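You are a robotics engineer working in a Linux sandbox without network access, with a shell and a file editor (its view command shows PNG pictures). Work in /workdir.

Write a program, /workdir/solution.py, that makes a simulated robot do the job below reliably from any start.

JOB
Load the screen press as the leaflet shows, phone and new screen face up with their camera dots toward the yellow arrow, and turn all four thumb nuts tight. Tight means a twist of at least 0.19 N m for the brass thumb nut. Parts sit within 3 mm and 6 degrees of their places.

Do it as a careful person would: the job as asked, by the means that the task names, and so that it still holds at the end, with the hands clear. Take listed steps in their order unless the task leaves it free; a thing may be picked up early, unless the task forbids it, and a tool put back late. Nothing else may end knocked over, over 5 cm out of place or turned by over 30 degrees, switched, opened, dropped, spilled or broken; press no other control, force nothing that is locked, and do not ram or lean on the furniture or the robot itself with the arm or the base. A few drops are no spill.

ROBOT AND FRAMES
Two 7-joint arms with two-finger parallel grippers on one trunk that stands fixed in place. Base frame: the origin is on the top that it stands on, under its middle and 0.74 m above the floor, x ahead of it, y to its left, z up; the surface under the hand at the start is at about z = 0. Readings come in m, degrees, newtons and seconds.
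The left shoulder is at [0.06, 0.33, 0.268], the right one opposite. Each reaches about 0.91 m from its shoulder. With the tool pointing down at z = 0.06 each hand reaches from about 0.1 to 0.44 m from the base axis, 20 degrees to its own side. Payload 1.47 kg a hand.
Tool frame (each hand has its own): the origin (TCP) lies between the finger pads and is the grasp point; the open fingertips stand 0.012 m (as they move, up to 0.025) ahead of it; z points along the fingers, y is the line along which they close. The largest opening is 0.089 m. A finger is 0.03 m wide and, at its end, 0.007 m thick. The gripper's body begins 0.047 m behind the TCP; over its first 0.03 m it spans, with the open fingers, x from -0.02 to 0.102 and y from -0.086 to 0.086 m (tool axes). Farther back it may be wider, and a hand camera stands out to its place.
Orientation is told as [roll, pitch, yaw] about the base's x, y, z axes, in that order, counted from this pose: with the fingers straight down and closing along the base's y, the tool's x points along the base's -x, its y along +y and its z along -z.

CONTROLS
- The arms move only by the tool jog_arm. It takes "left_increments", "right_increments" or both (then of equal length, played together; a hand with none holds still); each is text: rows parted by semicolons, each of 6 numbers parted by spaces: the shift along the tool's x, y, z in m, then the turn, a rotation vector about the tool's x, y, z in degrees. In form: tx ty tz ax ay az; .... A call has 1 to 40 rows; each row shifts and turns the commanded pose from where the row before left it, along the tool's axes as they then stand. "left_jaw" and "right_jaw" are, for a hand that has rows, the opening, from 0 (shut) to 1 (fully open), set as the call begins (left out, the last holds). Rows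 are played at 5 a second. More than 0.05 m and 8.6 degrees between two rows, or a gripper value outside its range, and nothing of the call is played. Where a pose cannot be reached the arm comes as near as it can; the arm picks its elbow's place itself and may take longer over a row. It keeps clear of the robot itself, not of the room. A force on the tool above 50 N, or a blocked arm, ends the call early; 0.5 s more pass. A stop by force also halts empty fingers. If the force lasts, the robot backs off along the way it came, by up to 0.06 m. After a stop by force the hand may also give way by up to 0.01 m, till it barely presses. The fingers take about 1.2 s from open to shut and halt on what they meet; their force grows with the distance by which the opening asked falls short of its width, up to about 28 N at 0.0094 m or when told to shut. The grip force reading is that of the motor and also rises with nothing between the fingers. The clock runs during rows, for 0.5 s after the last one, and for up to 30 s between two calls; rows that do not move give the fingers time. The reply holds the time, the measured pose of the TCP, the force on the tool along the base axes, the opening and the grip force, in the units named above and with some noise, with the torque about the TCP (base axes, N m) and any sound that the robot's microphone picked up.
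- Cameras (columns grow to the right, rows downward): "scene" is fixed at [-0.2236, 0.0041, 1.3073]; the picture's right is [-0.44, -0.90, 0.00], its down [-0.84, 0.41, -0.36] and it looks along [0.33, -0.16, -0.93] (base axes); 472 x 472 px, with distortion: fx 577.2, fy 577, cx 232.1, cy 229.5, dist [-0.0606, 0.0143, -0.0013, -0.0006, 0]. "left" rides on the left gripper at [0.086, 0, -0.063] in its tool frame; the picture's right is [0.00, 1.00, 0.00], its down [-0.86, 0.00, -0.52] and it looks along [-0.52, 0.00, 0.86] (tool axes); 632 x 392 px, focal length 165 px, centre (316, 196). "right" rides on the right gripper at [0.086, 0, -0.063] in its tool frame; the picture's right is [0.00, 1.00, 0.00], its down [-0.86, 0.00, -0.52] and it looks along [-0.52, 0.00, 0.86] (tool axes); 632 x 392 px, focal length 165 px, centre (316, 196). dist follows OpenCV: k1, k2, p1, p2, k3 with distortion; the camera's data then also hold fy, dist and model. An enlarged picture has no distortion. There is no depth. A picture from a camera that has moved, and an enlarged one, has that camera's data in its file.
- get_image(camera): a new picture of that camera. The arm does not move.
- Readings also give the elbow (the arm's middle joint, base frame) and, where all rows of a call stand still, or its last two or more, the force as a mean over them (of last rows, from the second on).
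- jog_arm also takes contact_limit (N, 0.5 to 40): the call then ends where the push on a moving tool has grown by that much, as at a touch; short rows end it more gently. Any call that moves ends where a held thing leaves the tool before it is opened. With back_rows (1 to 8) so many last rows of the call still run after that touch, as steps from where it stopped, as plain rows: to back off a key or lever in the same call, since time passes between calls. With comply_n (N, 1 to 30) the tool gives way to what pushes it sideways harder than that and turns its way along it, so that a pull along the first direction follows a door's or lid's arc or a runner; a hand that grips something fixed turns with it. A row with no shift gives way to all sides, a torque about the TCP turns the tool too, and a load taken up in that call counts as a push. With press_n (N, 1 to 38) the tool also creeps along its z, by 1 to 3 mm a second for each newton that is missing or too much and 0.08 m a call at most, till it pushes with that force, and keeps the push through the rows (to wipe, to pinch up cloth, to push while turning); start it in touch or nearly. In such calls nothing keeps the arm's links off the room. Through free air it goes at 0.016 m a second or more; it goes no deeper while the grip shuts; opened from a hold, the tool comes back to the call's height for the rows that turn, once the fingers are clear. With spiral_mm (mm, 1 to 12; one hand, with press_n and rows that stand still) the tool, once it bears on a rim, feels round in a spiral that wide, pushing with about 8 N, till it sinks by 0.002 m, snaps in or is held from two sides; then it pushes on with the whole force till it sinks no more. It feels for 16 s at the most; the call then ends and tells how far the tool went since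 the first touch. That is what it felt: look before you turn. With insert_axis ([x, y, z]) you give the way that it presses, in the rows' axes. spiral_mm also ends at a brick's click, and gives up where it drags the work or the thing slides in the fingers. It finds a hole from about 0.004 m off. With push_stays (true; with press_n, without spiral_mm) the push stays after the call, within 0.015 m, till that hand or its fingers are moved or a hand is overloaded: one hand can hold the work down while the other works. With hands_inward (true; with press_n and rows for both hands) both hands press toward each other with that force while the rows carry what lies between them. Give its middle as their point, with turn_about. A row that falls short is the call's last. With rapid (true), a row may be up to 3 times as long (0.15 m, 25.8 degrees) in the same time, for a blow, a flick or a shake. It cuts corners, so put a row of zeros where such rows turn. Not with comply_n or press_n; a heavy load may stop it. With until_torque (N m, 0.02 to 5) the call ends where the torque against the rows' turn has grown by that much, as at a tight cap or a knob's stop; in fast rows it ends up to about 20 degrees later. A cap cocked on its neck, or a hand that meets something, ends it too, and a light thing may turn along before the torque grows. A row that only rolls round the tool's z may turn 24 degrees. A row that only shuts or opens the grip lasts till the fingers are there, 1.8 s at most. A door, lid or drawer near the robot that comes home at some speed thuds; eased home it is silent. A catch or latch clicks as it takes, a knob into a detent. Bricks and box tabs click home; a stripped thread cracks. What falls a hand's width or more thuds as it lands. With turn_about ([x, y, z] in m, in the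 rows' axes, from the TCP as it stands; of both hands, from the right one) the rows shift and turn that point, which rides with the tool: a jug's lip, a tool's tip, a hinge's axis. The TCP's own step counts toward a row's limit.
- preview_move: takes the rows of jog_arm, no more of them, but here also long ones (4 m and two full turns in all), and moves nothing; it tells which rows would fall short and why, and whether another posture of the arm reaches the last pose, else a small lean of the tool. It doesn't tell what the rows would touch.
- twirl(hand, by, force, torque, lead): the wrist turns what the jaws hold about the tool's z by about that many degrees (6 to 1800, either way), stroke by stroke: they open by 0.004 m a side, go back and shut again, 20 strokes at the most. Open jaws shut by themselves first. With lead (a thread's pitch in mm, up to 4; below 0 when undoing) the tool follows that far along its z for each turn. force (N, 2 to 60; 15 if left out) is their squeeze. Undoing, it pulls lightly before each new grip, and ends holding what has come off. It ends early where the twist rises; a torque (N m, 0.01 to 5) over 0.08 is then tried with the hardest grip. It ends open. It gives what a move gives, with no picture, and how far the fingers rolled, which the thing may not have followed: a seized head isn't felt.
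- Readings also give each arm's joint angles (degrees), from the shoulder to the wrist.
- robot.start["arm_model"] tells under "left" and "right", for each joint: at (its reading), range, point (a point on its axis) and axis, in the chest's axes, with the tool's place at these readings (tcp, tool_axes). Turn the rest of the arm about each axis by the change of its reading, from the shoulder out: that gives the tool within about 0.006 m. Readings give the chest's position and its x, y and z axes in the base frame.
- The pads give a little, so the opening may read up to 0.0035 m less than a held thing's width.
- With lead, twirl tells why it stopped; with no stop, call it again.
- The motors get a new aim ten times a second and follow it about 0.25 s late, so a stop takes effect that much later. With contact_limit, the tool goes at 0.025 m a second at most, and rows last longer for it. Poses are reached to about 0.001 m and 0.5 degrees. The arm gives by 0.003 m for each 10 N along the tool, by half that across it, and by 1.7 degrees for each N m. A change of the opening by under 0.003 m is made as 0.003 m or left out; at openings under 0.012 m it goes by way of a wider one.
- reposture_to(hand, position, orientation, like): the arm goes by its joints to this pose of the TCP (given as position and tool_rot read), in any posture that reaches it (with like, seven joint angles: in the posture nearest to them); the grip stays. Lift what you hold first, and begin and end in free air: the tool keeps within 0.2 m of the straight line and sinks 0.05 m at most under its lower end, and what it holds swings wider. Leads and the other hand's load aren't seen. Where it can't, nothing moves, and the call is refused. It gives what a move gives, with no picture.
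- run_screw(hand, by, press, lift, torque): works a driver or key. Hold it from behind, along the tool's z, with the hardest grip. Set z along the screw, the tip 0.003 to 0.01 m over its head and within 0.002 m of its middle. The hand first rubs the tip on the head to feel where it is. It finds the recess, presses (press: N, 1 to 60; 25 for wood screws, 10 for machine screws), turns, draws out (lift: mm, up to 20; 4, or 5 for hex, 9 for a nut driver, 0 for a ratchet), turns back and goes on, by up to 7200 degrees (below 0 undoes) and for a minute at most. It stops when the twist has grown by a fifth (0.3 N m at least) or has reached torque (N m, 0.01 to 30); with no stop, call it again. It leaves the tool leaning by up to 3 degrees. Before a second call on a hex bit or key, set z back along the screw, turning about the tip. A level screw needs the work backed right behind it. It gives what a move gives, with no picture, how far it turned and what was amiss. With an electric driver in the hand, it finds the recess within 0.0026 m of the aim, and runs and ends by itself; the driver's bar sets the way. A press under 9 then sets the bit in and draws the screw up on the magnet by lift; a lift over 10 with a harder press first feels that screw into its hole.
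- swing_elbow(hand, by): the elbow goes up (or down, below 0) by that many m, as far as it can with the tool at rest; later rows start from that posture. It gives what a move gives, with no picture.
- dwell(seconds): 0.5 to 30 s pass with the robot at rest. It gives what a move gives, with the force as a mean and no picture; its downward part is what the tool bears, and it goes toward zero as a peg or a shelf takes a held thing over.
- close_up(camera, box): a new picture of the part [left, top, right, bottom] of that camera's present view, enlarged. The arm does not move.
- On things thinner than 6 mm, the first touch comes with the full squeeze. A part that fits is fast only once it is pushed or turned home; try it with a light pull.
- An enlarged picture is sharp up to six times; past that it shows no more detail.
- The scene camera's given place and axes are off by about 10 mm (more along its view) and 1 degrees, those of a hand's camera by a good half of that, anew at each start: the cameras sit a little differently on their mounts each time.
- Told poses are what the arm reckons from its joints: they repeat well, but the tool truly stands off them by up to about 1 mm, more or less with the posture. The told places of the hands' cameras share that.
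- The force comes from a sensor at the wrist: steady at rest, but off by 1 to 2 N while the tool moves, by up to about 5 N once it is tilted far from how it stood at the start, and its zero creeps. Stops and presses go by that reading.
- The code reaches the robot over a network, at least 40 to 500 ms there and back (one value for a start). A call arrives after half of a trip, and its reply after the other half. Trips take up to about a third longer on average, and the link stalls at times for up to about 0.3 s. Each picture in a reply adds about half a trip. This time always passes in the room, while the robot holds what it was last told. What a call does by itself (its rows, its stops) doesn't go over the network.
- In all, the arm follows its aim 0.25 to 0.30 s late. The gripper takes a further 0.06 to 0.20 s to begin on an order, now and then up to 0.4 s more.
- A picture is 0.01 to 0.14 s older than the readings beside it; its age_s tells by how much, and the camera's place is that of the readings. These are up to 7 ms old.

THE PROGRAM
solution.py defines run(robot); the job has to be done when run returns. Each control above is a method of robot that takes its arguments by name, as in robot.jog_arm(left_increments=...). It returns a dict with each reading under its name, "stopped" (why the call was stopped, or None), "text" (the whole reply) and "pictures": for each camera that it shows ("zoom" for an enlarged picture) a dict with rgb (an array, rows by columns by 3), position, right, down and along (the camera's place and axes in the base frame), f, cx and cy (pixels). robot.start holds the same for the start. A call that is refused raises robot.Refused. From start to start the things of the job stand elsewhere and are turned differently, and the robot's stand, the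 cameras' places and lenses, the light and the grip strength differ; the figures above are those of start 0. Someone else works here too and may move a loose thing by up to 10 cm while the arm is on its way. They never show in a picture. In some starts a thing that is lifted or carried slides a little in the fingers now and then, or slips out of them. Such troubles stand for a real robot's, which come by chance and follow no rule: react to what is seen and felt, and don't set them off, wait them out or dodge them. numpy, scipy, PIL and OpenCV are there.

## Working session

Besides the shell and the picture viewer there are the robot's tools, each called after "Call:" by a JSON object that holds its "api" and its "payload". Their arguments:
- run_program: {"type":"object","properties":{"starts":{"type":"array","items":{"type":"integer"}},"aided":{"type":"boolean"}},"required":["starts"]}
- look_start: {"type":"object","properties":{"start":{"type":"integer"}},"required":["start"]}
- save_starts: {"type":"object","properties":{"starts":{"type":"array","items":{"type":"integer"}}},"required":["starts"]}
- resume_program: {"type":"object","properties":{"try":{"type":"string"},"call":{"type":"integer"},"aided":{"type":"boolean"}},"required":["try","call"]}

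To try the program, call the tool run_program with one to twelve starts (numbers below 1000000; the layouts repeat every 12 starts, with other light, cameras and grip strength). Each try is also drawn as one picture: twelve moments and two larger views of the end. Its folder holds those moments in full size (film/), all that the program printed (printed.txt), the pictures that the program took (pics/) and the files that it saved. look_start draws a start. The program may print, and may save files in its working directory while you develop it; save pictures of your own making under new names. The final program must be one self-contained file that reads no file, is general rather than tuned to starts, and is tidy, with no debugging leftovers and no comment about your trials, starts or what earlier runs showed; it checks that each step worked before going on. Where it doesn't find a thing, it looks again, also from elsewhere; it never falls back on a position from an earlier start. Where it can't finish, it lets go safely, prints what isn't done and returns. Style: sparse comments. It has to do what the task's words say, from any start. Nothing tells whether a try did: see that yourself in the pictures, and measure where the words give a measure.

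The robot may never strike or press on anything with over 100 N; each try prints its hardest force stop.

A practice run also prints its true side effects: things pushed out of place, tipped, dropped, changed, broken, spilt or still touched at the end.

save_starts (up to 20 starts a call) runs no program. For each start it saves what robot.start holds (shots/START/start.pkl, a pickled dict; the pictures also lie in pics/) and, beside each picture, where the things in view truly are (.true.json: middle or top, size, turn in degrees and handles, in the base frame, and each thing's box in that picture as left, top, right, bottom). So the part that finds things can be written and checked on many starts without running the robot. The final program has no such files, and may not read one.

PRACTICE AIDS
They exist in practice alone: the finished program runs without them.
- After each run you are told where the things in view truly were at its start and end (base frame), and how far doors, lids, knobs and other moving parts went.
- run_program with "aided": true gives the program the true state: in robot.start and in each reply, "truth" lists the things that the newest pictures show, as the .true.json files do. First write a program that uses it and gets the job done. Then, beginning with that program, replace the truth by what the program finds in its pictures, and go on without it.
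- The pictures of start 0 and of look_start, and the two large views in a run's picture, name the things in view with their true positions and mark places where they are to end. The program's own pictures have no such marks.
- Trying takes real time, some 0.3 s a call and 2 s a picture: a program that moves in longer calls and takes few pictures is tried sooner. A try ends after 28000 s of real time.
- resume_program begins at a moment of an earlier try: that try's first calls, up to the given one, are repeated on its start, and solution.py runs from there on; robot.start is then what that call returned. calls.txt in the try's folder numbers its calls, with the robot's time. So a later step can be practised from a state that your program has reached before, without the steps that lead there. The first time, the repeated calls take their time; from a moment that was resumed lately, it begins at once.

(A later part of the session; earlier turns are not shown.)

```bash
cd /workdir && cat src/a_motion.py src/b_camera.py
```

```text
"""Load the screen press as its leaflet shows and tighten the four thumb nuts."""
import collections
import contextlib
import functools
import itertools
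import math
import re

import cv2
import numpy as np
from scipy.ndimage import gaussian_filter1d, map_coordinates
from scipy.optimize import least_squares
from scipy.spatial.transform import Rotation

UP = np.array([0., 0., 1.])
OPEN = .0889
HOVER = .125
CLUTTER = .066
Pose = collections.namedtuple('Pose', 'p R')


class Trouble(Exception):
    """A step did not work, but may be tried again."""


class Unreachable(Trouble):
    """The arm has no way to a pose."""


class Hopeless(Exception):
    """The job cannot go on."""


def unit(v):
    return v / np.linalg.norm(v, axis=-1, keepdims=True)


def wrap(a):
    return (a + 180) % 360 - 180


def turn(axis, degrees):
    return Rotation.from_rotvec(np.radians(degrees) * np.asarray(axis, float)).as_matrix()


def angle_of(R):
    return math.degrees(Rotation.from_matrix(R).magnitude())


def heading(v):
    return math.degrees(math.atan2(v[1], v[0]))


def level(degrees):
    return np.array([math.cos(math.radians(degrees)), math.sin(math.radians(degrees)), 0.])


def tool_axes(side, lean=0.):
    """Fingers down and the camera toward the heading `side`; `lean` tips the body that way too."""
    return turn(UP, side) @ turn([0, 1, 0], lean) @ np.diag([1., -1., -1.])


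def tip_depth(opening):
    """How far the fingertips stand ahead of the TCP."""
    return math.sqrt(.055 ** 2 - (.0355 - (OPEN - opening) / 2) ** 2) - .0300


# ---------------------------------------------------------------- kinematics

SHOULDER = {'left': np.array([.06, .33, .268]), 'right': np.array([.06, -.33, .268])}
SENSE = {'left': -1, 'right': 1}
UPPER, FORE = np.array([.0525, 0, .293]), np.array([-.0775, 0, .3425])
WRIST_OFFSET, HAND_LENGTH = .076, .2468
LOW = np.array([-175, -116, -175, -3, -175, -95, -175.])
HIGH = np.array([175, 118, 175, 181, 175, 178, 175.])
PLAIN, FOLDED = (0, 25, -25), (-150, -142, -160, -168, -130, -115)
HOME = {'left': np.array([.33, .36, .18]), 'right': np.array([.28, -.54, .18])}


def forward(name, q):
    """TCP, tool axes and balls (x, y, z, radius) round the links, for rows of joint angles."""
    q = np.radians(np.atleast_2d(q))
    R, frames = np.eye(3), []
    for j in range(7):
        R = R @ Rotation.from_rotvec(q[:, j, None] * ([0, 1, 0] if j % 2 else SENSE[name] * UP)).as_matrix()
        frames.append(R)
    shoulder = SHOULDER[name]
    elbow = shoulder + frames[2] @ UPPER
    wrist = elbow + frames[3] @ FORE
    neck = wrist - WRIST_OFFSET * frames[5][:, :, 0]
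    links = ((shoulder, 0, [(0, s * .045, 0, .06) for s in (-1, 1)]),
             (shoulder, 2, [(0, 0, z, .058) for z in (.1, .2)]),
             (elbow, 3, [(0, s * .045, 0, .058) for s in (-1, 1)] + [(-.0775, 0, z, .052) for z in (.06, .15, .24)]),
             (wrist, 4, [(0, s * .045, 0, .05) for s in (-1, 1)]),
             (neck, 6, [(0, 0, z, .045) for z in (0, .05, .1)]))
    balls = [np.c_[base + frames[j] @ b[:3], np.full(len(q), b[3])] for base, j, some in links for b in some]
    return neck + HAND_LENGTH * R[:, :, 2], R * [-1, -1, 1], np.stack(balls, 1)


def inverse(name, p, R, swivel):
    """Joint angles for a pose. The wrist stands `swivel` degrees round the tool from the shoulder's side."""
    sense, z = SENSE[name], R[:, 2]
    neck = p - HAND_LENGTH * z
    back = (SHOULDER[name] - neck) * [1, 1, 0]
    aside = turn(-z, swivel * sense) @ unit(back - z * (back @ z))
    wrist, axis6 = neck + WRIST_OFFSET * aside, np.cross(z, aside)
    span = np.linalg.norm(wrist - SHOULDER[name])
    upper, fore = np.linalg.norm(UPPER), np.linalg.norm(FORE)
    if not abs(upper - fore) < span < upper + fore:
        return []
    line = (wrist - SHOULDER[name]) / span
    bend = math.acos((span ** 2 + fore ** 2 - upper ** 2) / (2 * span * fore)) + math.atan2(-FORE[0], FORE[2])
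    flat = line - axis6 * (line @ axis6)
    c = math.cos(bend) / np.linalg.norm(flat)
    if abs(c) > 1:
        return []
    across = math.sqrt(1 - c * c) * np.cross(axis6, unit(flat))
    axis5 = c * unit(flat) - across * math.copysign(1, across[2])
    axis4 = unit(np.cross(line, axis5))
    elbow = wrist - FORE[2] * axis5 - FORE[0] * np.cross(axis4, axis5)
    axis3 = turn(axis4, -math.degrees(math.atan2(UPPER[0], UPPER[2]))) @ unit(elbow - SHOULDER[name])

    def angle(a, b, axis):
        return math.degrees(math.atan2(np.cross(a, b) @ axis, a @ b))

    rest = [angle(axis3, axis5, axis4) % 360, sense * angle(axis4, axis6, axis5), angle(axis5, z, axis6),
            sense * angle(axis6, -R[:, 1], z)]
    axis2 = unit(np.cross(UP, axis3))
    found = [np.r_[sense * angle(np.array([0, 1., 0]), a, UP), angle(UP, axis3, a), sense * angle(a, axis4, axis3), rest]
             for a in (-axis2, axis2)]
    q = min(found, key=lambda q: abs(q[0]) + abs(q[2]))
    return [q] if (q > LOW + 4).all() and (q < HIGH - [5, 5, 5, 3, 5, 5, 8]).all() else []


def finger_points(opening):
    tip, y = tip_depth(opening), opening / 2
    side = [(x, y + t, tip - up) for x in np.linspace(-.015, .015, 7)
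            for t, up in ((.001, 0), (.007, 0), (.007, .007), (.0125, .013), (.0125, .025), (.0125, .036), (.019, .046))]
    return np.array([(a, s * b, c) for a, b, c in side for s in (-1, 1)])


def body_points(opening):
    points = [(x * half, y, z) for half, z in ((.02, -.042), (.026, -.07), (.034, -.1))
              for x in (-1, 1) for y in np.linspace(-.052, .052, 5)]
    points += [(0, s * (.054 + .37 * opening), -.035 - .35 * opening) for s in (-1, 1)]
    points += [(x, y, z) for x, z in ((.075, -.055), (.102, -.047), (.106, -.075), (.09, -.12), (.06, -.13))
               for y in (-.018, .018)]
    points += [(-.055, y, z) for y in (-.015, .015) for z in (-.08, -.12)]
    return np.array(points)


def box_distance(P, middle, half):
    d = np.abs(P - middle) - half
    return np.linalg.norm(np.maximum(d, 0), axis=-1) + np.minimum(d.max(-1), 0)


def post_distance(P, xy, radius, top):
    d = np.stack([np.linalg.norm(P[..., :2] - xy[:2], axis=-1) - radius, P[..., 2] - top], -1)
    return np.linalg.norm(np.maximum(d, 0), axis=-1) + np.minimum(d.max(-1), 0)


def trunk_distance(P):
    """Distance from the robot's mast, and from the columns of its arms with the space that it keeps round them."""
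    x, y, z = np.moveaxis(P, -1, 0)
    gaps = [np.hypot(x + .015 + .25 * np.maximum(z - .125, 0), y) - .024, post_distance(P, np.zeros(2), .052, .05),
            post_distance(P, np.zeros(2), .042, .09), box_distance(P, [-.019, 0, .106], [.091, .027, .022])]
    for base in SHOULDER.values():
        guard = np.minimum(post_distance(P, base, .08, .1), post_distance(P, base, .069, .13))
        gaps += [post_distance(P, base, .065, .014), post_distance(P, base, .048, .33), np.maximum(guard, .033 - z),
                 box_distance(P, base * [1, 1, 0] + [-.06, 0, .02], [.045, .03, .03])]
    return np.min(gaps, 0)


class Room:
    """What stands fixed round the arms."""
    LEAFLET_WIDTH, LEAFLET_HEIGHT, LEAFLET_SLOPE = .43, .262, 58.

    def __init__(self):
        self.leaflet = None

    def leaflet_distance(self, P):
        foot, facing, half = (np.array([.43, -.15, 0]), 0., .33) if self.leaflet is None else self.leaflet
        d = (P - foot) @ turn(UP, facing)
        slope = level(self.LEAFLET_SLOPE)
        d = np.stack([d[..., 2] * slope[0] - d[..., 0] * slope[1], np.abs(d[..., 1]) - half,
                      d[..., 2] - self.LEAFLET_HEIGHT], -1)
        return np.linalg.norm(np.maximum(d, 0), axis=-1) + np.minimum(d.max(-1), 0)

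    def distance(self, P):
        """Distance from the walls, the furniture behind and the leaflet."""
        x, y, z = np.moveaxis(P, -1, 0)
        walls = np.min([.635 - x, y + .826, .57 - y], 0) - np.clip(z / 10, 0, .01)
        return np.min([walls, np.maximum(x + .15, z - .36), self.leaflet_distance(P)], 0)

    def shows(self, camera, P):
        """Whether points lie on the bench with nothing fixed in front of them."""
        ray = P[..., None, :] + np.linspace(0, .8, 12)[:, None] * (camera - P[..., None, :])
        gap = np.minimum(self.distance(ray), trunk_distance(ray)).min(-1)
        return (gap > 0) & (P[..., 0] > -.13) & (P[..., 1] < .325)


def row_text(rows):
    return '; '.join(' '.join('%.6f' % v for v in row) for row in rows)


class Arm:
    def __init__(self, robot, name, room):
        self.robot, self.name, self.room = robot, name, room
        self.other = None
        self.load = np.empty((0, 3))
        self.parked = forward(name, self.home_posture(PLAIN if name == 'left' else FOLDED))[2][0]
        self.read(robot.start)
        self.jaw = self.opening

    def read(self, reply):
        name = self.name
        self.reply = reply
        self.p = np.array(reply[name + '_position'], float)
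        self.R = Rotation.from_euler('xyz', reply[name + '_tool_rot'], degrees=True).as_matrix() * [-1, 1, -1]
        self.q = np.array(reply[name + '_joint angles'], float)
        self.opening = reply[name + '_opening']
        self.force = np.array(reply.get(name + '_mean force', reply[name + '_force']), float)
        self.torque = np.array(reply[name + '_wrist_torque'], float)
        return reply

    @property
    def pose(self):
        return Pose(self.p, self.R)

    def distance(self, P):
        """Distance of points from the room, the trunk and the other arm, which waits at its home."""
        balls = self.other.parked
        other = (np.linalg.norm(P[..., None, :] - balls[:, :3], axis=-1) - balls[:, 3]).min(-1) - .04
        return np.min([self.room.distance(P) - np.clip(P[..., 2] / 7, .001, .008), trunk_distance(P), other], 0)

    def hand_points(self, p, R, opening):
        points = np.r_[body_points(opening), finger_points(opening)[::5], self.load]
        return p[:, None] + points @ R.transpose(0, 2, 1)

    def clearance(self, q, opening):
        """Least distance from anything, for each row of joint angles."""
        p, R, balls = forward(self.name, q)
        P, links = self.hand_points(p, R, opening), balls[:, 4:]
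        heights = links[..., 2] + np.eye(links.shape[1])[-1] * .025 - CLUTTER
        fixed = (np.minimum(self.distance(links[..., :3]), heights) - links[..., 3]).min(1)
        end = np.concatenate([np.dstack([P, np.zeros(P.shape[:2])]), balls[:, 9:]], 1)
        own = np.linalg.norm(end[:, :, None, :3] - balls[:, None, :4, :3], axis=-1) - end[..., 3:] - balls[:, None, :4, 3]
        fore = np.linalg.norm(P[:, :, None] - balls[:, None, 6:9, :3], axis=-1) - balls[:, None, 6:9, 3]
        return np.min([self.distance(P).min(1), fixed, own.min((1, 2)) + .004, fore.min((1, 2)) + .004], 0)

    def posture(self, poses, wrists, opening=None):
        """A posture for the first pose from which the others can be reached as well; or None."""
        for swivel in wrists:
            found = []
            for p, R in poses:
                found += inverse(self.name, p, R, swivel)
            if len(found) == len(poses) and np.ptp(found, axis=0)[6] < 90:
                if self.clearance(np.array(found), opening or self.opening).min() > 0:
                    return found[0]

    @staticmethod
    def wrists_of(q):
        return FOLDED if abs(q[4]) > 90 else PLAIN

    def polar(self, pose):
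        """A pose as bearing and distance from the shoulder, height, the camera's heading and the tool's tilt."""
        d, tilt = pose.p - SHOULDER[self.name], Rotation.align_vectors(pose.R[:, 2], -UP)[0]
        return np.r_[heading(d), np.hypot(*d[:2]), pose.p[2], heading(tilt.inv().apply(pose.R[:, 0])),
                     tilt.as_rotvec(degrees=True)[:2]]

    def last_joint(self, state):
        """About where the last joint would stand at a polar pose."""
        d = state - self.polar(self.pose)
        return self.q[6] - SENSE[self.name] * (d[3] - d[0])

    def path(self, stops, pace=1.):
        """Places and axes of the rows that lead evenly through some polar poses."""
        states = []
        for a, b in zip(stops, stops[1:]):
            d = b - a
            length = np.linalg.norm([math.radians(d[0]) * max(a[1], b[1]), d[1], d[2]])
            states += list(np.linspace(a, b, int(max(length / .035, np.linalg.norm(d[3:]) / 7.8) / pace) + 2)[1:])
        places = [SHOULDER[self.name] * [1, 1, 0] + s[1] * level(s[0]) + s[2] * UP for s in states]
        return np.array(places), np.array([turn([s[4], s[5], 0], 1) @ tool_axes(s[3]) for s in states])

    def gaps(self, stops):
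        """The clearance of the hand along a path."""
        return self.distance(self.hand_points(*self.path([stops[0]] + stops), self.opening)).min(1)

    def ways_out(self, state):
        """Lists of polar poses that lead from one into the open."""
        x, y, z = self.path([state, state])[0][0]
        wide = self.polar(Pose(np.array([np.clip(x, .26, .31), y, max(z, HOVER)]), tool_axes(0)))
        outward = state + [0, max(0, .2 - state[1]), 0, 0, 0, 0]
        return [[]] + [first + [wide + [0, 0, 0, state[3] + along, 0, 0]]
                       for first in ([], [outward]) for along in {0, round(wide[0] - state[0])}]

    def routes(self, goal, last_joint):
        """The clear routes to a pose, the shorter ones first."""
        start, end = self.polar(self.pose), self.polar(goal)
        end[3] += 360 * round(SENSE[self.name] * (self.last_joint(end) - last_joint) / 360)
        routes = [[start, *a, *b[::-1], end] for a in self.ways_out(start) for b in self.ways_out(end)]
        for stops in sorted(routes, key=lambda stops: len(self.path(stops, 2)[0]) + len(stops)):
            if all(abs(self.last_joint(stop)) < 178 for stop in stops[1:-1]):
                gaps = self.gaps(stops)
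                if gaps.min() > min(.008, gaps[0] - .001, gaps[-1] - .001):
                    yield stops

    def can_follow(self, places, axes):
        """Whether the robot itself finds all these poses in reach."""
        text = self.robot.preview_move(**{self.name + '_increments': row_text(self.rows(places, axes))})['text']
        if 'fall short' in text: log('preview', self.name, self.q.round(), len(places), places[-1].round(3), round(heading(axes[-1][:, 0])), text[:REFUSAL].replace('\n', ' '))  #DEV
        return 'fall short' not in text

    def try_routes(self, goal, last_joint, then=()):
        for stops in itertools.islice(self.routes(goal, last_joint), 3):
            places, axes = self.path(stops, 3)
            if self.can_follow([*places, *then], [*axes] + [goal.R] * len(then)):
                stopped = self.follow(*self.path(stops, 1 if not len(self.load) else .8))['stopped']
                if stopped and "robot's body" not in stopped:
                    raise Trouble(stopped)
                if np.linalg.norm(self.p - goal.p) > .005: log('fell short', self.name, self.q, goal.p, self.p)  #DEV
                return not stopped and np.linalg.norm(self.p - goal.p) < .01
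        return False

    def travel(self, goal, q, then=()):
        """Go through free air to a pose for which q is a posture, provided that the places `then` are in reach from it."""
        wrists = self.wrists_of(q)
        if wrists is self.wrists_of(self.q) and self.try_routes(goal, q[6], then):
            return
        if not (self.reposture(wrists) and self.try_routes(goal, q[6], then)):
            raise Unreachable('the %s arm finds no way' % self.name)

    def park(self, last_joint=None):
        if last_joint is None and np.linalg.norm(self.p - HOME[self.name]) < .02:
            return
        last_joint = np.clip(self.q[6], -120, 120) if last_joint is None else last_joint
        home = self.polar(Pose(HOME[self.name], tool_axes(0)))
        goal = Pose(HOME[self.name], tool_axes(SENSE[self.name] * (self.last_joint(home) - last_joint)))
        if not self.try_routes(goal, last_joint):
            self.move(np.r_[self.p[:2], max(self.p[2], goal.p[2])])
            self.swing(self.home_posture(self.wrists_of(self.q)))

    def home_posture(self, wrists):
        side = heading(HOME[self.name] - SHOULDER[self.name]) + wrists[0] * SENSE[self.name]
        return inverse(self.name, HOME[self.name], tool_axes(side), wrists[0])[0]

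    def reposture(self, wrists):
        """Take up the standard posture in the open; tells whether that changed anything."""
        q = self.home_posture(wrists)
        if np.abs(q - self.q).max() < 10:
            return False
        self.park(q[6])
        self.swing(q)
        return True

    def swing(self, q):
        """Go by the joints to a posture, in short stretches where the robot refuses a long one."""
        (p,), (R,), _ = forward(self.name, q)
        angles = Rotation.from_matrix(R * [-1, 1, -1]).as_euler('xyz', degrees=True)
        try:
            self.read(self.robot.reposture_to(hand=self.name, position=p.tolist(), orientation=angles.tolist(), like=q.tolist()))
        except self.robot.Refused:
            log('refused', self.name, self.q.round(), q.round(), p.round(3))  #DEV
            if np.abs(q - self.q).max() < 25:
                raise Unreachable('the %s arm is refused its way' % self.name) from None
            self.swing((self.q + q) / 2)
            self.swing(q)
        if np.abs(q - self.q).max() > 25: log('other posture', self.name, q.round(), self.q)  #DEV
        if self.reply['stopped']:
            raise Trouble(self.reply['stopped'])

    def jog(self, rows, **options):
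        return self.read(self.robot.jog_arm(**{self.name + '_increments': row_text(rows)}, **options))

    def rows(self, places, axes):
        poses = [self.pose, *zip(places, axes)]
        return [np.r_[(b - a) @ A, Rotation.from_matrix(A.T @ B).as_rotvec(degrees=True)]
                for (a, A), (b, B) in zip(poses, poses[1:])]

    def follow(self, places, axes, rest=1, **options):
        """Jog through a row of poses."""
        rows = self.rows(places, axes) + [np.zeros(6)] * rest
        for first in range(0, len(rows), 40):
            if self.jog(rows[first:first + 40], **options)['stopped']:
                break
        return self.reply

    def roll(self, degrees):
        """Turn the tool about its own axis."""
        count = int(abs(degrees) / 16) + 1
        if self.jog([[0, 0, 0, 0, 0, degrees / count]] * count + [np.zeros(6)])['stopped']:
            raise Trouble(self.reply['stopped'])

    def move(self, p, R=None, step=.03, **options):
        """Go in a straight line; returns why the move was stopped, if it was."""
        spin = np.zeros(3) if R is None else Rotation.from_matrix(self.R.T @ R).as_rotvec(degrees=True)
        n = int(max(np.linalg.norm(p - self.p) / step, np.linalg.norm(spin) / 7)) + 1
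        shares = np.arange(1, n + 1) / n
        return self.follow([self.p + t * (p - self.p) for t in shares], [self.R @ turn(spin, t) for t in shares],
                           **options)['stopped']

    def go(self, p, R=None, **options):
        stopped = self.move(p, R, **options)
        if stopped or np.linalg.norm(self.p - p) > .005:
            raise Trouble(stopped or 'the %s arm fell short' % self.name)

    def settle(self, p, R, within=.0002):
        for _ in range(4):
            if np.linalg.norm(self.p - p) < within and angle_of(self.R.T @ R) < .25:
                break
            self.go(p, R, rest=2)

    def rest(self):
        self.jog([np.zeros(6)] * 3)

    def grip(self, opening):
        self.jaw = float(np.clip(opening, 0, OPEN))
        rows = 3 + int(abs(self.opening - self.jaw) / .014)
        self.jog([np.zeros(6)] * rows, **{self.name + '_jaw': self.jaw / OPEN})


# ---------------------------------------------------------------- cameras

def picture_axes(picture):
    return Rotation.from_matrix(np.array([picture['right'], picture['down'], picture['along']], float).T).as_matrix()


class Eye:
    """A hand's camera, with the correction (shift and turn) of its told place and of its colours."""

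    def __init__(self, arm):
        picture = arm.robot.start['pictures'][arm.name]
        self.arm = arm
        self.size = np.array(picture['rgb'].shape[1::-1])
        self.f, self.centre = picture['f'], np.array([picture['cx'], picture['cy']])
        self.place = (picture['position'] - arm.p) @ arm.R
        self.axes = arm.R.T @ picture_axes(picture)
        self.offset = np.zeros(6)
        self.gains = np.ones(3, np.float32)

    def look(self, at=None, zoom=1.6):
        """An enlarged picture round a point, or of what lies under the camera."""
        arm, half = self.arm, self.size / zoom / 2
        middle = self.centre * [1, 0]
        if at is not None:
            d = ((at - arm.p) @ arm.R - self.place) @ self.axes - self.offset[:3]
            middle = self.centre + self.f * d[:2] / max(d[2], .01)
        middle = np.clip(middle, half, self.size - half)
        reply = arm.robot.close_up(camera=arm.name, box=np.r_[middle - half, middle + half].round(2).tolist())
        self.truth = reply.get('truth')  #DEV
        return View(reply['pictures']['zoom'], self)


def balance(eye, views):
    """Set the camera's colours so that the bench is grey."""
    rgb = np.concatenate([view.rgb[::4, ::4].reshape(-1, 3) for view in views]) + 1.
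    rgb = rgb[(rgb.min(1) > 35) & (rgb.max(1) < 230)]
    eye.gains = np.median(rgb.mean(1, keepdims=True) / rgb, 0).astype(np.float32)
    for view in views:
        view.__dict__.pop('tones', None)


class View:
    """A picture and the camera that took it."""

    def __init__(self, picture, eye):
        self.eye = eye
        self.rgb = picture['rgb']
        self.f, self.centre = picture['f'], np.array([picture['cx'], picture['cy']]) - .5
        self.told = np.array(picture['position'], float), picture_axes(picture)
        R = self.told[1] @ eye.axes.T
        self.tool, self.opening = Pose(self.told[0] - R @ eye.place, R), eye.arm.opening
        self.correct()
        keep(self)  #DEV

    def correct(self):
        (p, R), offset = self.told, self.eye.offset
        self.p, self.R = p + R @ offset[:3], R @ Rotation.from_rotvec(offset[3:]).as_matrix()
        return self

    def tones(self):
        """Lightness, red against green and yellow against blue, as logarithms, which shadows change little."""
        logs = np.log(cv2.GaussianBlur(self.rgb * self.eye.gains, (0, 0), .7) + 8)
        return logs @ np.array([[1 / 3, 1, .5], [1 / 3, -1, .5], [1 / 3, 0, -1]], np.float32)

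    def pixel(self, P):
        d = (P - self.p) @ self.R
        return self.centre + self.f * d[..., :2] / np.maximum(d[..., 2:], 1e-3)

    def point(self, uv, z):
        """Where the ray through a pixel meets the height z."""
        ray = np.concatenate([uv - self.centre, np.full_like(uv[..., :1], self.f)], -1) @ self.R.T
        return self.p + ray * (z - self.p[2]) / np.minimum(ray[..., 2:], -1e-3)

    def grain(self, P):
        """The size of a pixel at a point."""
        return (P - self.p) @ self.R[:, 2] / self.f

    def sees(self, P):
        """Whether points are in the picture and not behind the gripper."""
        uv = self.pixel(P)
        seen = ((uv > 2) & (uv < np.array(self.rgb.shape[1::-1]) - 3)).all(-1)
        (p, R), opening = self.tool, self.opening
        camera, d = (self.p - p) @ R, (P - self.p) @ R
        for x in (.016, 0, -.016):
            share = (x - camera[0]) / np.minimum(d[..., 0], -1e-6)
            y, z = np.abs(camera[1] + share * d[..., 1]) - opening / 2, camera[2] + share * d[..., 2] - tip_depth(opening)
            seen &= ~((share < 1) & (z < .001) & ((y > .0005) & (y < .009 - .5 * z) | (z < -.055)))
        return seen

    def sample(self, uv):
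        grid = uv.reshape(len(uv), -1, 2).astype(np.float32)
        return cv2.remap(self.tones, grid, None, cv2.INTER_LINEAR, borderMode=cv2.BORDER_REPLICATE).reshape(*uv.shape[:-1], 3)
```

```bash
cd /workdir && cat src/c_parts.py src/d_find.py
```

```text
# ---------------------------------------------------------------- shapes and their outlines

def circle(radius, z=0., count=24):
    return np.array([radius * level(360 * k / count) + z * UP for k in range(count)])


def solid(*profile):
    return np.concatenate([circle(radius, z) for radius, z in profile])


def slab(length, width, corner, *heights):
    rim = [corner * level(a) + np.sign(level(quarter + 45)) * [length / 2 - corner, width / 2 - corner, 0]
           for quarter in range(0, 360, 90) for a in range(quarter, quarter + 91, 30)]
    return np.concatenate([rim + z * UP for z in heights])


class Kind:
    """A sort of part. Its hull is round its middle, with z up; `hue` is its angle in the plane of the tones."""

    def __init__(self, name, count, hull, hue=None, rest=0., label=None):
        self.name, self.count, self.hull, self.hue, self.rest, self.label = name, count, hull, hue, rest, label
        self.length, self.width, self.height = np.ptp(hull, axis=0)
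        self.round, self.rests = self.length < 1.1 * self.width, (rest,) if rest else (0, TRAY)
        self.tint = None if hue is None else np.r_[0, level(hue)[:2]]
        ends = hull[hull[:, 1] > self.width / 2 - 1e-6]
        line = np.linspace(ends.min(0), ends.max(0), 25)
        self.flanks = np.array([line * UP if self.round else line * [1, s, 0] + self.height / 2 * UP for s in (1, -1)])


def sheet(name, height, hue=None, label=None):
    return Kind(name, 1, slab(.124, .058, .008, -height / 2, height / 2), hue, RISER, label)


PURPLE, RED, ORANGE, TAN, YELLOW = -37, 35, 60, 65, 84
LIGHT = np.array([1., 0, 0])
TRAY, RISER, BED = .005, .013, .016
CAMERA_DOT = circle(.0046) + [.0517, 0, 0]
PEG = Kind('red peg', 4, solid((.003, -.0155), (.004, -.0145), (.004, .0105), (.0022, .0155)), RED)
SLEEVE = Kind('white sleeve', 4, solid((.007, -.0125), (.007, .0125)))
NUT = Kind('thumb nut', 4, solid((.006, -.0065), (.0132, -.0025), (.0132, .0065)), 77)
TOKEN = Kind('job token', 1, solid((.013, -.0025), (.013, .0025)), ORANGE, RISER)
BAR = Kind('cross bar', 2, slab(.118, .018, .003, -.004, .004), -178, RISER)
MAT = sheet('bed mat', .003, -127)
PHONE = sheet('phone', .008, label=(-.049, 0, ORANGE))
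SCREEN = sheet('new screen', .002, label=(.054, -.019, RED))
PAD = sheet('cushion pad', .004, YELLOW)
PLATE = sheet('pressure plate', .008)
BACKS = {PHONE: sheet('back of the phone', PHONE.height, PURPLE), SCREEN: sheet('back of the screen', SCREEN.height, TAN)}
BACKS[SCREEN].tint = None
BAR_ON_EDGE = Kind('cross bar on its edge', 2, slab(BAR.length, BAR.height, .001, -BAR.width / 2, BAR.width / 2), BAR.hue)
RING = Kind('ring', 4, circle(.0062), RED)
RIB = Kind('rib', 2, slab(.04, .008, .001, TRAY - RISER, 0))
BOARD = Kind('tray', 1, slab(.124, .054, .004, -TRAY, 0))
SHEETS, GREY_SHEETS = (MAT, PHONE, SCREEN, PAD, PLATE), (PHONE, SCREEN, PLATE)
KINDS = *SHEETS, BAR, PEG, SLEEVE, NUT, TOKEN


class Part:
    """A part at a pose."""

    def __init__(self, kind, p, R=np.eye(3)):
        self.kind, self.p, self.R = kind, np.array(p, float), R
        self.match, self.tries, self.face_down = 0., 0, False

    def at(self, P):
        return self.p + np.asarray(P) @ self.R.T

    def within(self, frame):
        """This part, given in the frame of another part or of a tool, in the base frame."""
        return Part(self.kind, frame.p + frame.R @ self.p, frame.R @ self.R)

    def seen_from(self, frame):
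        return Part(self.kind, (self.p - frame.p) @ frame.R, frame.R.T @ self.R)

    @property
    def upright(self):
        return self.R[2, 2] > .7

    @property
    def tilted(self):
        return self.R[2, 2] < .9992

    @property
    def toppled(self):
        return self.kind.round and not self.upright

    @property
    def astray(self):
        """Whether it lies otherwise than parts are laid out."""
        return self.tilted or self.face_down or min(abs(self.foot - rest) for rest in self.kind.rests) > .0022

    @property
    def foot(self):
        return self.at(self.kind.hull)[:, 2].min()

    @property
    def top(self):
        return self.at(self.kind.hull)[:, 2].max()

    def edges(self):
        """Convex sets of points whose outline shows, each with the tones that fall across it (None for any)."""
        kind, top = self.kind, math.copysign(self.kind.height / 2, self.R[2, 2])
        if kind is SLEEVE and abs(self.R[2, 2]) > .5:
            return [(kind.hull, None), (circle(.007, top), None), (circle(.0035, top), None)]
        if kind is NUT and abs(self.R[2, 2]) > .7:
            return [(kind.hull, kind.tint), (circle(.003, top), -LIGHT)]
        rim = kind.hull[kind.hull[:, 2] > 0] if kind in (PHONE, PLATE, BAR) else kind.hull
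        return [(rim, kind.tint)] + [(CAMERA_DOT + kind.height / 2 * UP, LIGHT)] * bool(kind.label)

    def distance(self, P):
        kind = self.kind
        d = (P - self.p) @ self.R - (kind.hull[:, 2].max() - kind.height / 2) * UP
        if kind.round:
            return post_distance(np.abs(d), np.zeros(2), kind.width / 2, kind.height / 2)
        return box_distance(d, 0, np.array([kind.length, kind.width, kind.height]) / 2)

    def share_of(self, other):
        """How much of another part's place on the bench this one takes."""
        P = other.at(np.r_[other.kind.hull * .7, np.zeros((1, 3))])
        return (self.distance(P * [1, 1, 0] + self.p * UP) < 1e-6).mean()

    def covers(self, other):
        return self.share_of(other) + other.share_of(self) > 0


def is_near(part, target):
    """Whether a part sits well within the bounds of its place."""
    turned = min(angle_of(part.R @ turn(UP, a) @ target.R.T) for a in (0, 180 * (not part.kind.label)))
    return np.linalg.norm(part.p - target.p) < .0025 and (part.upright if part.kind.round else turned < 3.5)


def outline(view, P, count):
    """Points spread along the outline of a convex body, and its outward directions in the picture."""
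    order = cv2.convexHull(view.pixel(P).astype(np.float32), returnPoints=False)[:, 0]
    P = P[np.r_[order, order[0]]]
    sides = np.diff(view.pixel(P), axis=0) + 1e-9
    run = np.r_[0, np.cumsum(np.linalg.norm(sides, axis=1))]
    at = (np.arange(count) + .5) / count * run[-1]
    points = np.stack([np.interp(at, run, column) for column in P.T], 1)
    outward = unit(sides[np.searchsorted(run, at) - 1][:, ::-1] * [1, -1])
    seen = view.sees(points)
    return points[seen], outward[seen]


def seek_edges(view, points, swell, outward, tint, reach):
    """How far along each direction the clearest edge lies, in pixels, and the height of its step."""
    grain = np.median(view.grain(points))
    blur, reach = max(1., .0002 / grain), max(2., reach / grain)
    t = np.arange(-int(2 * reach + 6 * blur), int(2 * reach + 6 * blur) + 1) / 2
    tones = view.sample(view.pixel(points)[:, None] + (t[:, None] + swell) * outward[:, None])
    steps = -gaussian_filter1d(tones, 2 * blur, axis=1, order=1) * 7 * blur
    steps = np.linalg.norm(steps, axis=2) if tint is None else steps @ tint
    peaks = np.zeros_like(steps)
    peaks[:, 1:-1] = (steps[:, 1:-1] > steps[:, :-2]) & (steps[:, 1:-1] >= steps[:, 2:])
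    merit = peaks * np.clip(steps, 0, .8) * np.clip(1.3 - (t / reach) ** 2, 0, None)
    k, row = merit[:, 1:-1].argmax(1) + 1, np.arange(len(points))
    a, b, c = steps[row, k - 1], steps[row, k], steps[row, k + 1]
    return t[k] + np.clip((a - c) / np.minimum(a - 2 * b + c, -1e-9), -1, 1) / 4, b * (merit[row, k] > 0)


STANDING = (.01, .01, .003, 0, 0, .2)


def fit(part, views, reach=.004, freedom=STANDING, axes=np.eye(3)):
    """The part moved onto its edges. `freedom` tells how far it may shift along and turn about `axes`."""
    loops = list(itertools.product(views, part.edges()))
    scales = np.r_[freedom, np.full(len(loops), .25)]
    x, fitted = np.zeros(len(scales)), Part(part.kind, part.p, part.R)
    for share in (1, .7, .4, .25, .25):
        rows = []
        for k, (view, (points, tint)) in enumerate(loops):
            points, outward = outline(view, fitted.at(points), 48)
            if len(points) < 6:
                continue
            swell = x[6 + k] * scales[6 + k]
            miss, step = seek_edges(view, points, swell, outward, tint, reach * share)
            ways = [np.broadcast_to(a, points.shape) for a in axes.T] + [np.cross(a, points - fitted.p) for a in axes.T]
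            slopes = ((view.pixel(points + 1e-5 * np.array(ways)) - view.pixel(points)) * outward).sum(2).T * 1e5
            slack = np.maximum(.8, .0003 / view.grain(points))
            rows.append(np.c_[miss / slack, step, np.c_[slopes, np.eye(len(loops))[[k] * len(points)]] / slack[:, None]])
        if not rows:
            return fitted
        rows = np.concatenate(rows)
        miss, step, J, change = rows[:, 0], rows[:, 1], rows[:, 2:] * scales, np.zeros(len(x))
        for width in (8, 4, 2, 1.5, 1.5):
            weight = np.clip(step / .3, 0, 1) / (1 + ((miss - J @ change) / width) ** 2) ** 2
            change = np.linalg.solve(J.T * weight @ J + np.eye(len(x)), J.T * weight @ miss - x)
        x += change
        fitted.p = part.p + axes @ (x * scales)[:3]
        fitted.R = Rotation.from_rotvec(axes @ (x * scales)[3:6]).as_matrix() @ part.R
    support = np.clip(step / .2 - .25, 0, 1) * np.exp(-((miss - J @ change) / 1.5) ** 2)
    fitted.match = support.sum() / max(len(support), .75 * 48 * len(loops))
    return fitted


def has_hue(tones, hue, least=.55, spread=.16):
    along, across = np.moveaxis(tones[..., 1:] @ turn(UP, hue)[:2, :2], -1, 0)
    return (along > least) & (np.abs(across) < spread * along + .02)


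def blobs(view, hue, z, least=.55):
    """Middle, length, width and heading of the patches of a hue, taken to lie at the height z."""
    mask = has_hue(view.tones, hue, least).astype(np.uint8)
    for contour in cv2.findContours(mask, cv2.RETR_EXTERNAL, cv2.CHAIN_APPROX_NONE)[0]:
        if len(contour) > 7:
            P = view.point(contour[:, 0].astype(float), z)
            middle, sides, angle = cv2.minAreaRect(P[:, :2].astype(np.float32) * 1000)
            yield np.r_[np.array(middle) / 1000, z], max(sides) / 1000, min(sides) / 1000, angle + 90 * (sides[1] > sides[0])


# ---------------------------------------------------------------- the press

HOLES = np.array([[-.0665, -.018, 0], [-.026, -.0335, 0], [.026, .0335, 0], [.0665, .018, 0]])
STUDS = np.array([[-.045, -.049, 0], [.045, -.049, 0], [-.045, .049, 0], [.045, .049, 0]])
STUD_TOP = .0625
PIN = np.array([-.08, .042, 0])
ARROW = np.array([.079, -.01, 0])
PRESS = Kind('press', 1, slab(.19, .13, .008, -BED, 0))
STUD = Kind('stud', 4, solid((.003, BED - STUD_TOP), (.003, STUD_TOP - BED)))


def find_press(view):
    """The press, told by its four red rings and its yellow arrow, with the rings found; or None."""
    rings = np.array([p for p, length, _, _ in blobs(view, RED, BED, .22) if .008 < length < .022])
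    best = None
    for a, b in itertools.permutations(rings, 2):
        scale = np.linalg.norm(a - b) / np.linalg.norm(HOLES[0] - HOLES[3])
        if abs(scale - 1) < .25:
            press = Part(PRESS, (a + b) / 2, turn(UP, heading(a - b) - heading(HOLES[0])))
            misses = np.linalg.norm(press.at(scale * HOLES)[:, None] - rings, axis=2)
            arrow = has_hue(view.sample(view.pixel(press.at(scale * ARROW + circle(.003, count=8)))), YELLOW - 3, .3)
            press.match = np.exp(-(misses.min(1) / .005) ** 2).mean()
            if arrow.mean() > .5 and press.match > (.7 if best is None else best[0].match):
                best = press, rings[misses.argmin(1)]
    return best


def find_ring(view, p):
    return fit(Part(RING, p), [view], .0012, (.003, .003, 0, 0, 0, 0))


def calibrate(eye, views):
    """Correct the camera from views of the press; returns the press as this arm's joints tell its place."""
    found = [(view, *press) for view, press in zip(views, map(find_press, views)) if press]
    if len(found) < 3:
        raise Trouble('the %s camera does not make out the press' % eye.arm.name)
    sightings = [(view, hole, view.pixel(ring)) for view, _, rings in found for hole, ring in zip(HOLES, rings)]
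    guess = found[0][1]

    def placed(x):
        eye.offset = x[:6]
        for view in views:
            view.correct()
        return Part(PRESS, guess.p + [x[6], x[7], 0], Rotation.from_rotvec(x[8:]).as_matrix() @ guess.R)

    def misses(x):
        press = placed(x)
        return np.concatenate([(view.pixel(press.at(hole)) - uv) / .4 for view, hole, uv in sightings]
                              + [x[:3] / .015, x[3:6] / .02, x[8:10] / .003])

    x = least_squares(misses, np.r_[eye.offset, np.zeros(5)], x_scale=.001, loss='soft_l1').x
    rings = [(view, hole, find_ring(view, placed(x).at(hole))) for view in views for hole in HOLES]
    sightings = [(view, hole, view.pixel(ring.p)) for view, hole, ring in rings if ring.match > .6]
    if len(sightings) < 12:
        raise Trouble('the views of the press disagree')
    x = least_squares(misses, x, x_scale=.001, loss='soft_l1').x
    press = placed(x)
    log('calibrated', eye.arm.name, len(sightings), (x[:3] * 1e3).round(1), np.degrees(x[3:6]).round(2), press.p, round(heading(press.R[:, 0]), 2), np.degrees(x[8:10]).round(2), 'rms', (misses(x)[:-8].std() * .4).round(2))  #DEV
    calibrate.res = [(hole, view.point(uv, press.at(hole)[2]) - press.at(hole)) for view, hole, uv in sightings]  #DEV
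    return Part(PRESS, press.p, turn(UP, heading(press.R[:, 0])))


class Marks:
    """The lettering and the arrow on the press, by which it can be found when its holes are covered."""
    BOXES = np.array([[[-.092, -.058], [-.077, .02]], [[.069, -.028], [.094, .008]]])
    CELL = .0004

    def __init__(self, press, views):
        self.patches = []
        for box in self.BOXES:
            seen = np.array([self.flat(view, press, box, 0, 1) for view in views])
            seen -= seen.mean((1, 2), keepdims=True)
            self.patches.append(np.median(seen / (seen.std((1, 2), keepdims=True) + .01), 0))

    def flat(self, view, press, box, reach, step):
        x, y = (low + self.CELL * step * np.arange(-reach, (high - low) / self.CELL / step + reach - .001) for low, high in box.T)
        P = press.at(np.dstack([*np.meshgrid(x, y, indexing='ij'), np.zeros((len(x), len(y)))]))
        return cv2.GaussianBlur(view.sample(view.pixel(P))[..., 0], (0, 0), 1.2 / step ** .5)

    def scores(self, view, press, mark, reach, step=1):
        """How well a mark fits, for shifts of the press by up to `reach` cells each way."""
        light = self.flat(view, press, self.BOXES[mark], reach, step)
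        light += np.random.default_rng(0).normal(0, .02, light.shape)
        return cv2.matchTemplate(light, self.patches[mark][::step, ::step].copy(), cv2.TM_CCOEFF_NORMED)

    def middle(self, press, mark):
        return press.at(np.r_[self.BOXES[mark].mean(0), 0])

    def confirm(self, view, press, mark):
        scores = self.scores(view, press, mark, 12)
        log('   mark', mark, (np.array(np.unravel_index(scores.argmax(), scores.shape)) - 12) * .4, scores.max().round(2))  #DEV
< truncated lines 304-363 >
...(scores, 0), least, width / 8)[:24]]

    def washers(self, outer, inner):
        ways = circle(1, count=12)
        sides = [(np.array([outer * way, -inner * way]), way) for way in ways]
        return [self.P[k] for k in self.peaks(self.score(sides, True), .4, outer)[:12]]


def standing(kind, p, angle=0):
    return Part(kind, np.r_[p[:2], kind.rest + kind.height / 2], turn(UP, angle))


def face(view, part):
    """Tones from all over a part."""
    kind = part.kind
    P = part.at(np.concatenate([kind.hull[::3] * share for share in (.3, .55, .8)]))
    return view.sample(view.pixel(P[view.sees(P)])) if view.sees(P).any() else np.zeros((1, 3))


def shows_label(view, part):
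    x, y, hue = part.kind.label
    P = part.at(np.r_[circle(.002), circle(.004)] + [x, y, part.kind.height / 2])
    return has_hue(view.sample(view.pixel(P)), hue, .25).mean() > .35


def looks_right(view, part):
    """Whether the colours inside a part's outline are those of its kind."""
    kind, tones = part.kind, face(view, part)
    if kind.hue is not None:
        return has_hue(tones, kind.hue, .55 if kind in (NUT, BACKS[SCREEN]) else .45).mean() > .5
    if (np.linalg.norm(tones[:, 1:], axis=1) < .27).mean() < .7:
        return False
    if kind is PLATE:
        return not any(shows_label(view, Part(other, part.p, part.R @ turn(UP, a))) for other in (PHONE, SCREEN) for a in (0, 180))
    if kind is SLEEVE:
        ground = view.sample(view.pixel(part.p + circle(.016))), view.tones[::8, ::8]
        return np.percentile(tones[:, 0], 70) > np.mean([np.median(some[..., 0]) for some in ground]) + .12
    return shows_label(view, part)


def is_shown(target, views):
    """Whether the views show a part at a pose."""
    seen = fit(target, views, .004, (.003, .003, .0005 if len(views) == 1 else .0025, 0, 0, .05))
    log('  check', target.kind.name, ((seen.p - target.p) * 1e3).round(1), round(angle_of(seen.R @ target.R.T), 1), round(seen.match, 2), looks_right(views[-1], seen))  #DEV
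    return (seen.match > (.5 if target.kind is SLEEVE else .3) and is_near(seen, target)
            and any(looks_right(view, seen) for view in views))


def peg_shows(peg, views):
    """Whether the tip of a peg stands out of its hole."""
    tip = peg.at(np.outer(np.linspace(.009, .0135, 4), UP))
    log('  peg', [(round(heading(view.p - peg.p)), int(has_hue(view.sample(view.pixel(tip)), RED, .3, .35).sum())) for view in views])  #DEV
    return any(has_hue(view.sample(view.pixel(tip)), RED, .3, .35).sum() > 2 for view in views
               if np.linalg.norm((view.p - peg.p)[:2]) > .45 * (view.p - peg.p)[2])


def guesses(view, kinds):
    """Rough poses of parts that stand as they are laid out."""
    for kind in kinds:
        if kind.hue is not None:
            for p, length, width, angle in blobs(view, kind.hue, kind.rest + kind.height / 2):
                if .5 * kind.length < length < 1.4 * kind.length + 1.5 * kind.height and width > .35 * kind.width:
                    yield standing(kind, p, angle)
    if SLEEVE in kinds:
        yield from (standing(SLEEVE, p) for p in Plan(view, SLEEVE.height, .0012).washers(.007, .0035))
    yield from sheet_guesses(view, [kind for kind in kinds if kind in GREY_SHEETS], .018, .5)


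def sheet_guesses(view, kinds, z, least):
    for p, angle in Plan(view, z, .002).rectangles(.124, .058, False, 3, least) if kinds else ():
        yield from (standing(kind, p, angle + a) for kind in kinds for a in (0, 180) if kind.label or not a)


def resting(part, view, foot):
    """A part moved along the line of sight till its foot is at some height."""
    return Part(part.kind, view.point(view.pixel(part.p), part.p[2] + foot - part.foot), part.R)


def best_of(parts):
    return max(parts, key=lambda part: part.match)


def refine(part, views, reach):
    """The part fitted to several views at once, on whichever support suits them best."""
    return best_of(fit(resting(part, views[0], foot), views, reach, (.004, .004, .0005, 0, 0, .1)) for foot in part.kind.rests)


def in_sight(view, part, room, known):
    ray = view.point(view.pixel(part.p) + np.zeros((16, 1)), np.linspace(part.p[2], CLUTTER, 16)[:, None])
    return (view.sees(part.at(part.kind.hull[::5])).mean() > .7 and room.shows(view.p, part.p)
            and trunk_distance(part.p * [1, 1, 0]) > .004
            and all(other.distance(ray).min() > 0 for other in known))


def recognise(views, room, kinds, known):
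    """The parts of these kinds that the views show as they are laid out, beside the known ones."""
    rough = []
    for view in views:
        for guess in guesses(view, kinds):
            if in_sight(view, guess, room, known) and (guess.kind.hue is not None or looks_right(view, guess)):
                part = fit(guess, [view], .004, (.006, .006, .002, 0, 0, .2))
                if part.match > .5 and looks_right(view, part):
                    rough.append((part, view))
    fine = []
    for part, view in sorted(rough, key=lambda pair: -pair[0].match):
        if not any(other.kind is part.kind and np.linalg.norm(other.p - part.p) < .003 for other in fine):
            others = [v for v in views if v is not view and in_sight(v, part, room, known)]
            others.sort(key=lambda v: np.linalg.norm(v.p - part.p))
            fine.append(best_of([refine(part, [view, other], .004) for other in others[:2]] or [refine(part, [view], .003)]))
    chosen = []
    for part in sorted(fine, key=lambda p: p.kind.round + .3 * (p.kind is PLATE) - p.match):
        spare = part.kind.round or sum(other.kind is part.kind for other in chosen) < part.kind.count
        if spare and part.match > .5 and not any(part.covers(other) for other in chosen + known):
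            chosen.append(part)
    return chosen


def fallen_sheets(views, kind, near, reach):
    """Poses of a sheet that has no colour to be told by, at any height and somewhat tilted."""
    rough = []
    for view, z in itertools.product(views, (.006, .02, .04)):
        for guess in sheet_guesses(view, [kind], z, .4):
            guess.p[2] = z - kind.height / 2
            if np.abs(guess.p - near)[:2].max() < reach and looks_right(view, guess):
                rough.append((fit(guess, [view], .008, (.008, .008, .008, .15, .15, .1)), view))
    spots = []
    for part, view in sorted(rough, key=lambda pair: -pair[0].match):
        if part.match > .45 and looks_right(view, part) and sum(np.linalg.norm((part.p - p)[:2]) < .015 for p in spots) < 2:
            spots.append(part.p)
            part = best_of(fit(resting(part, view, foot), views, .008, (.008, .008, .008, .15, .15, .1))
                           for foot in (part.foot, *np.arange(0, .05, .008)))
            part = fit(part, views, .003, (.004, .004, .004, .15, .15, .1))
            flat = fit(Part(kind, part.p, turn(UP, heading(part.R[:, 0]))), views, .003, (.004, .004, .004, 0, 0, .1))
            if looks_right(view, part) and part.foot > -.004:
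                yield part if part.tilted and part.match > flat.match + .02 else flat


class Silhouettes:
    """A search for parts of one kind in any pose, by how well their outlines enclose their colour in several views."""
    WAYS = circle(1, count=12)[:, :2].astype(np.float32)

    def __init__(self, views, kind):
        self.views, self.kind, self.random = views, kind, np.random.default_rng()
        self.hull = kind.hull[::2] if kind.round else kind.hull[np.arange(32) % 4 % 3 == 0][8 * (kind is BAR):]
        self.masks = [self.mask(view) for view in views]
        self.leaning = np.array([1, 1, 0] if kind is not BAR else [0, 1, 0])

    def mask(self, view):
        """For each pixel 1 where it has the part's colour, -1 where it has not, and 0 where that cannot be told."""
        light = view.tones[..., 0]
        if self.kind is SLEEVE:
            size = int(.03 / view.grain(view.point(view.centre, 0))) * 2 + 1
            ground = cv2.medianBlur((light * 40).astype(np.uint8), min(size, 201)) / 40
            mask = np.clip((light - ground - .2) / .1, -1, 1 - 2 * (np.linalg.norm(view.tones[..., 1:], axis=2) > .25))
        else:
            spread = .16 if self.kind in (NUT, TOKEN, PAD) else .3
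            mask = np.where(has_hue(view.tones, self.kind.hue, .45, spread), 1, -1 * (view.rgb.min(2) < 240))
        return (mask * view.sees(view.point(np.dstack(np.indices(light.shape)[::-1]) + 0., .01))).astype(np.float32)

    def scores(self, P, R, margin):
        total, corners = np.zeros(len(P)), P[:, None] + self.hull @ R.transpose(0, 2, 1)
        for view, mask in zip(self.views, self.masks):
            uv = view.pixel(corners).astype(np.float32)
            uv = np.take_along_axis(uv, (uv @ self.WAYS.T).argmax(1)[..., None], 1)
            sides = np.roll(uv, -1, 1) - uv
            lengths = np.linalg.norm(sides, axis=2) + 1e-6
            outward = (sides[..., ::-1] * [1, -1] * (margin / view.grain(P)[:, None] / lengths)[..., None]).astype(np.float32)
            inside, outside = (sum(cv2.remap(mask, uv + t * sides + s * outward, None, cv2.INTER_LINEAR)
                                   for t in (.12, .37, .63, .88)) / 4 for s in (-1, 1))
            total += ((.65 * inside - .35 * outside) * lengths).sum(1) / lengths.sum(1)
        return total / len(self.views) + 50 * np.minimum(corners[..., 2].min(1) + .002, 0)

    def seeds(self, near, reach):
        """Random places round a point that have the part's colour in two views."""
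        P = self.random.uniform([-reach, -reach, .002], [reach, reach, .062], (800, 1000, 3)) + near * [1, 1, 0]
        votes = sum(cv2.remap(cv2.blur(mask, (5, 5)), view.pixel(P).astype(np.float32), None, cv2.INTER_NEAREST) > 0
                    for view, mask in zip(self.views, self.masks))
        P = self.random.permutation(np.repeat(P[votes >= (2 if len(self.views) > 2 else 1)], 8, 0))
        return P[:9000 if self.kind.round else 30000]

    def climb(self, P, R, tilting):
        """The best pose near some seeds, by ever finer random steps."""
        size, random = self.kind.width ** .5 * .03, self.random
        for step in .7 ** np.arange(8):
            chosen, steps = np.arange(300) % len(P), random.uniform(0, step, (300, 1)) * (np.arange(300)[:, None] >= len(P))
            spins = random.normal(0, .3, (300, 3)) * steps
            P = P[chosen] + random.normal(0, size, (300, 3)) * [1, 1, 2] * steps
            R = (Rotation.from_rotvec(spins * UP).as_matrix() @ R[chosen]
                 @ Rotation.from_rotvec(spins * self.leaning * tilting).as_matrix())
            best = np.argsort(-self.scores(P, R, .0008 + size * step / 2))[:10]
            P, R = P[best], R[best]
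        flipped = R[0, 2, 2] < 0 and self.kind not in (PEG, NUT)
        return Part(self.kind, P[0], R[0] @ turn([1, 0, 0], 180 * flipped))

    def settle(self, part, tilting):
        """A pose fitted to the edges. Plain attitudes and the usual supports are given the benefit of the doubt."""
        axes = turn(UP, heading(part.R[:, 0]))
        part = fit(part, self.views, .003, (.003, .003, .005, *self.leaning[:2] * .15 * tilting, .1), axes)
        foot = min((0, TRAY, RISER, BED), key=lambda z: abs(z - part.foot))
        supported = abs(foot - part.foot) < .002 and not tilting
        if supported:
            part = fit(Part(part.kind, part.p + (foot - part.foot) * UP, part.R), self.views, .002, (.002, .002, 0, 0, 0, .05))
        doubt = .04 * tilting + .03 * (not supported) + .12 * (part.kind is PEG and part.R[2, 2] < -.7)
        part.match = .6 * part.match + .4 * self.scores(part.p[None], part.R[None], .001)[0] - doubt
        return part

    def parts(self, near, reach):
        """The best pose at each likely spot."""
        kind, P, random = self.kind, self.seeds(near, reach), self.random
        if not len(P):
            return
        plain = (0, 90, 180) if kind in (PEG, NUT) else (0, 90) if kind.round else (0,)
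        tilts = [np.zeros((len(P), 2)) + [tilt, 0] for tilt in plain]
        tilts.append(random.uniform(0, [180, 0], (len(P), 2)) if kind.round
                     else random.normal(0, [12, 35] if kind is not BAR else [20, 0], (len(P), 2)))
        R = [Rotation.from_euler('ZYX', np.c_[random.uniform(0, 360, len(P)), some], degrees=True).as_matrix() for some in tilts]
        scores = np.array([self.scores(P, some, .0008 + kind.width ** .5 * .015) for some in R]) + .3
        for _ in range(10):
            if scores.max() < .45:
                return
            close = np.linalg.norm(P - P[scores.max(0).argmax()], axis=1) < max(.013, kind.length / 4)
            part = best_of(self.settle(self.climb(P[k], R[n][k], n == len(plain)), n == len(plain))
                           for n, k in enumerate(np.argsort(-scores * close)[:, :10]))
            scores[:, close | (part.distance(P) < .003)] = 0
            yield part


def find_fallen(views, kind, near, reach):
    """Poses of parts of one kind round a point, however they lie; the clearest first."""
    by_edges = kind in (*GREY_SHEETS, BACKS[SCREEN])
    found = list(fallen_sheets(views, kind, near, reach) if by_edges else Silhouettes(views, kind).parts(near, reach))
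    for part in find_fallen(views, BACKS[kind], near, reach) if kind in BACKS else ():
        part.kind, part.face_down = kind, True
        found.append(part)
    for part in find_fallen(views, BAR_ON_EDGE, near, reach) if kind is BAR else ():
        part.kind, part.R = BAR, part.R @ turn([1, 0, 0], math.copysign(90, -part.R[2, 1]))
        found.append(part)
    found.sort(key=lambda part: -part.match)
    return [part for k, part in enumerate(found) if kind.round or all(other.share_of(part) < .45 for other in found[:k])]


def find_leaflet(views):
    """The middle of the leaflet's foot, and the heading that faces it; or None."""
    half, found = Room.LEAFLET_WIDTH / 2, []
    rise = Room.LEAFLET_HEIGHT / 2 / math.sin(math.radians(Room.LEAFLET_SLOPE))
    card = Kind('leaflet', 1, slab(2 * rise, 2 * half, .001, 0))
    card.tint = LIGHT
    for view in views:
        plan = Plan(view, 0, .003, .55)
        for angle in range(-16, 17, 2):
            ahead, side = level(angle), level(angle + 90)
            score = plan.score([(np.linspace(-half, half, 60)[:, None] * side, -ahead)], True)
            R = turn(UP, angle) @ turn([0, 1, 0], -Room.LEAFLET_SLOPE)
            found += [(score[k], Part(card, plan.P[k] + rise * R[:, 0], R)) for k in plan.peaks(score, .55, .03)[:1]]
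    found = [fit(part, views, .015, (.02, .02, 0, 0, 0, .05)) for _, part in sorted(found, key=lambda f: -f[0])[:4]]
    best = max(found, key=lambda part: part.match, default=None)
    log('leaflet', best and (best.at([-rise, 0, 0]), heading(best.R[:, 0]), best.match))  #DEV
    find_leaflet.best = best  #DEV
    if best and best.match > .25:
        return best.at([-rise, 0, 0]), heading(best.R[:, 0]), half
```

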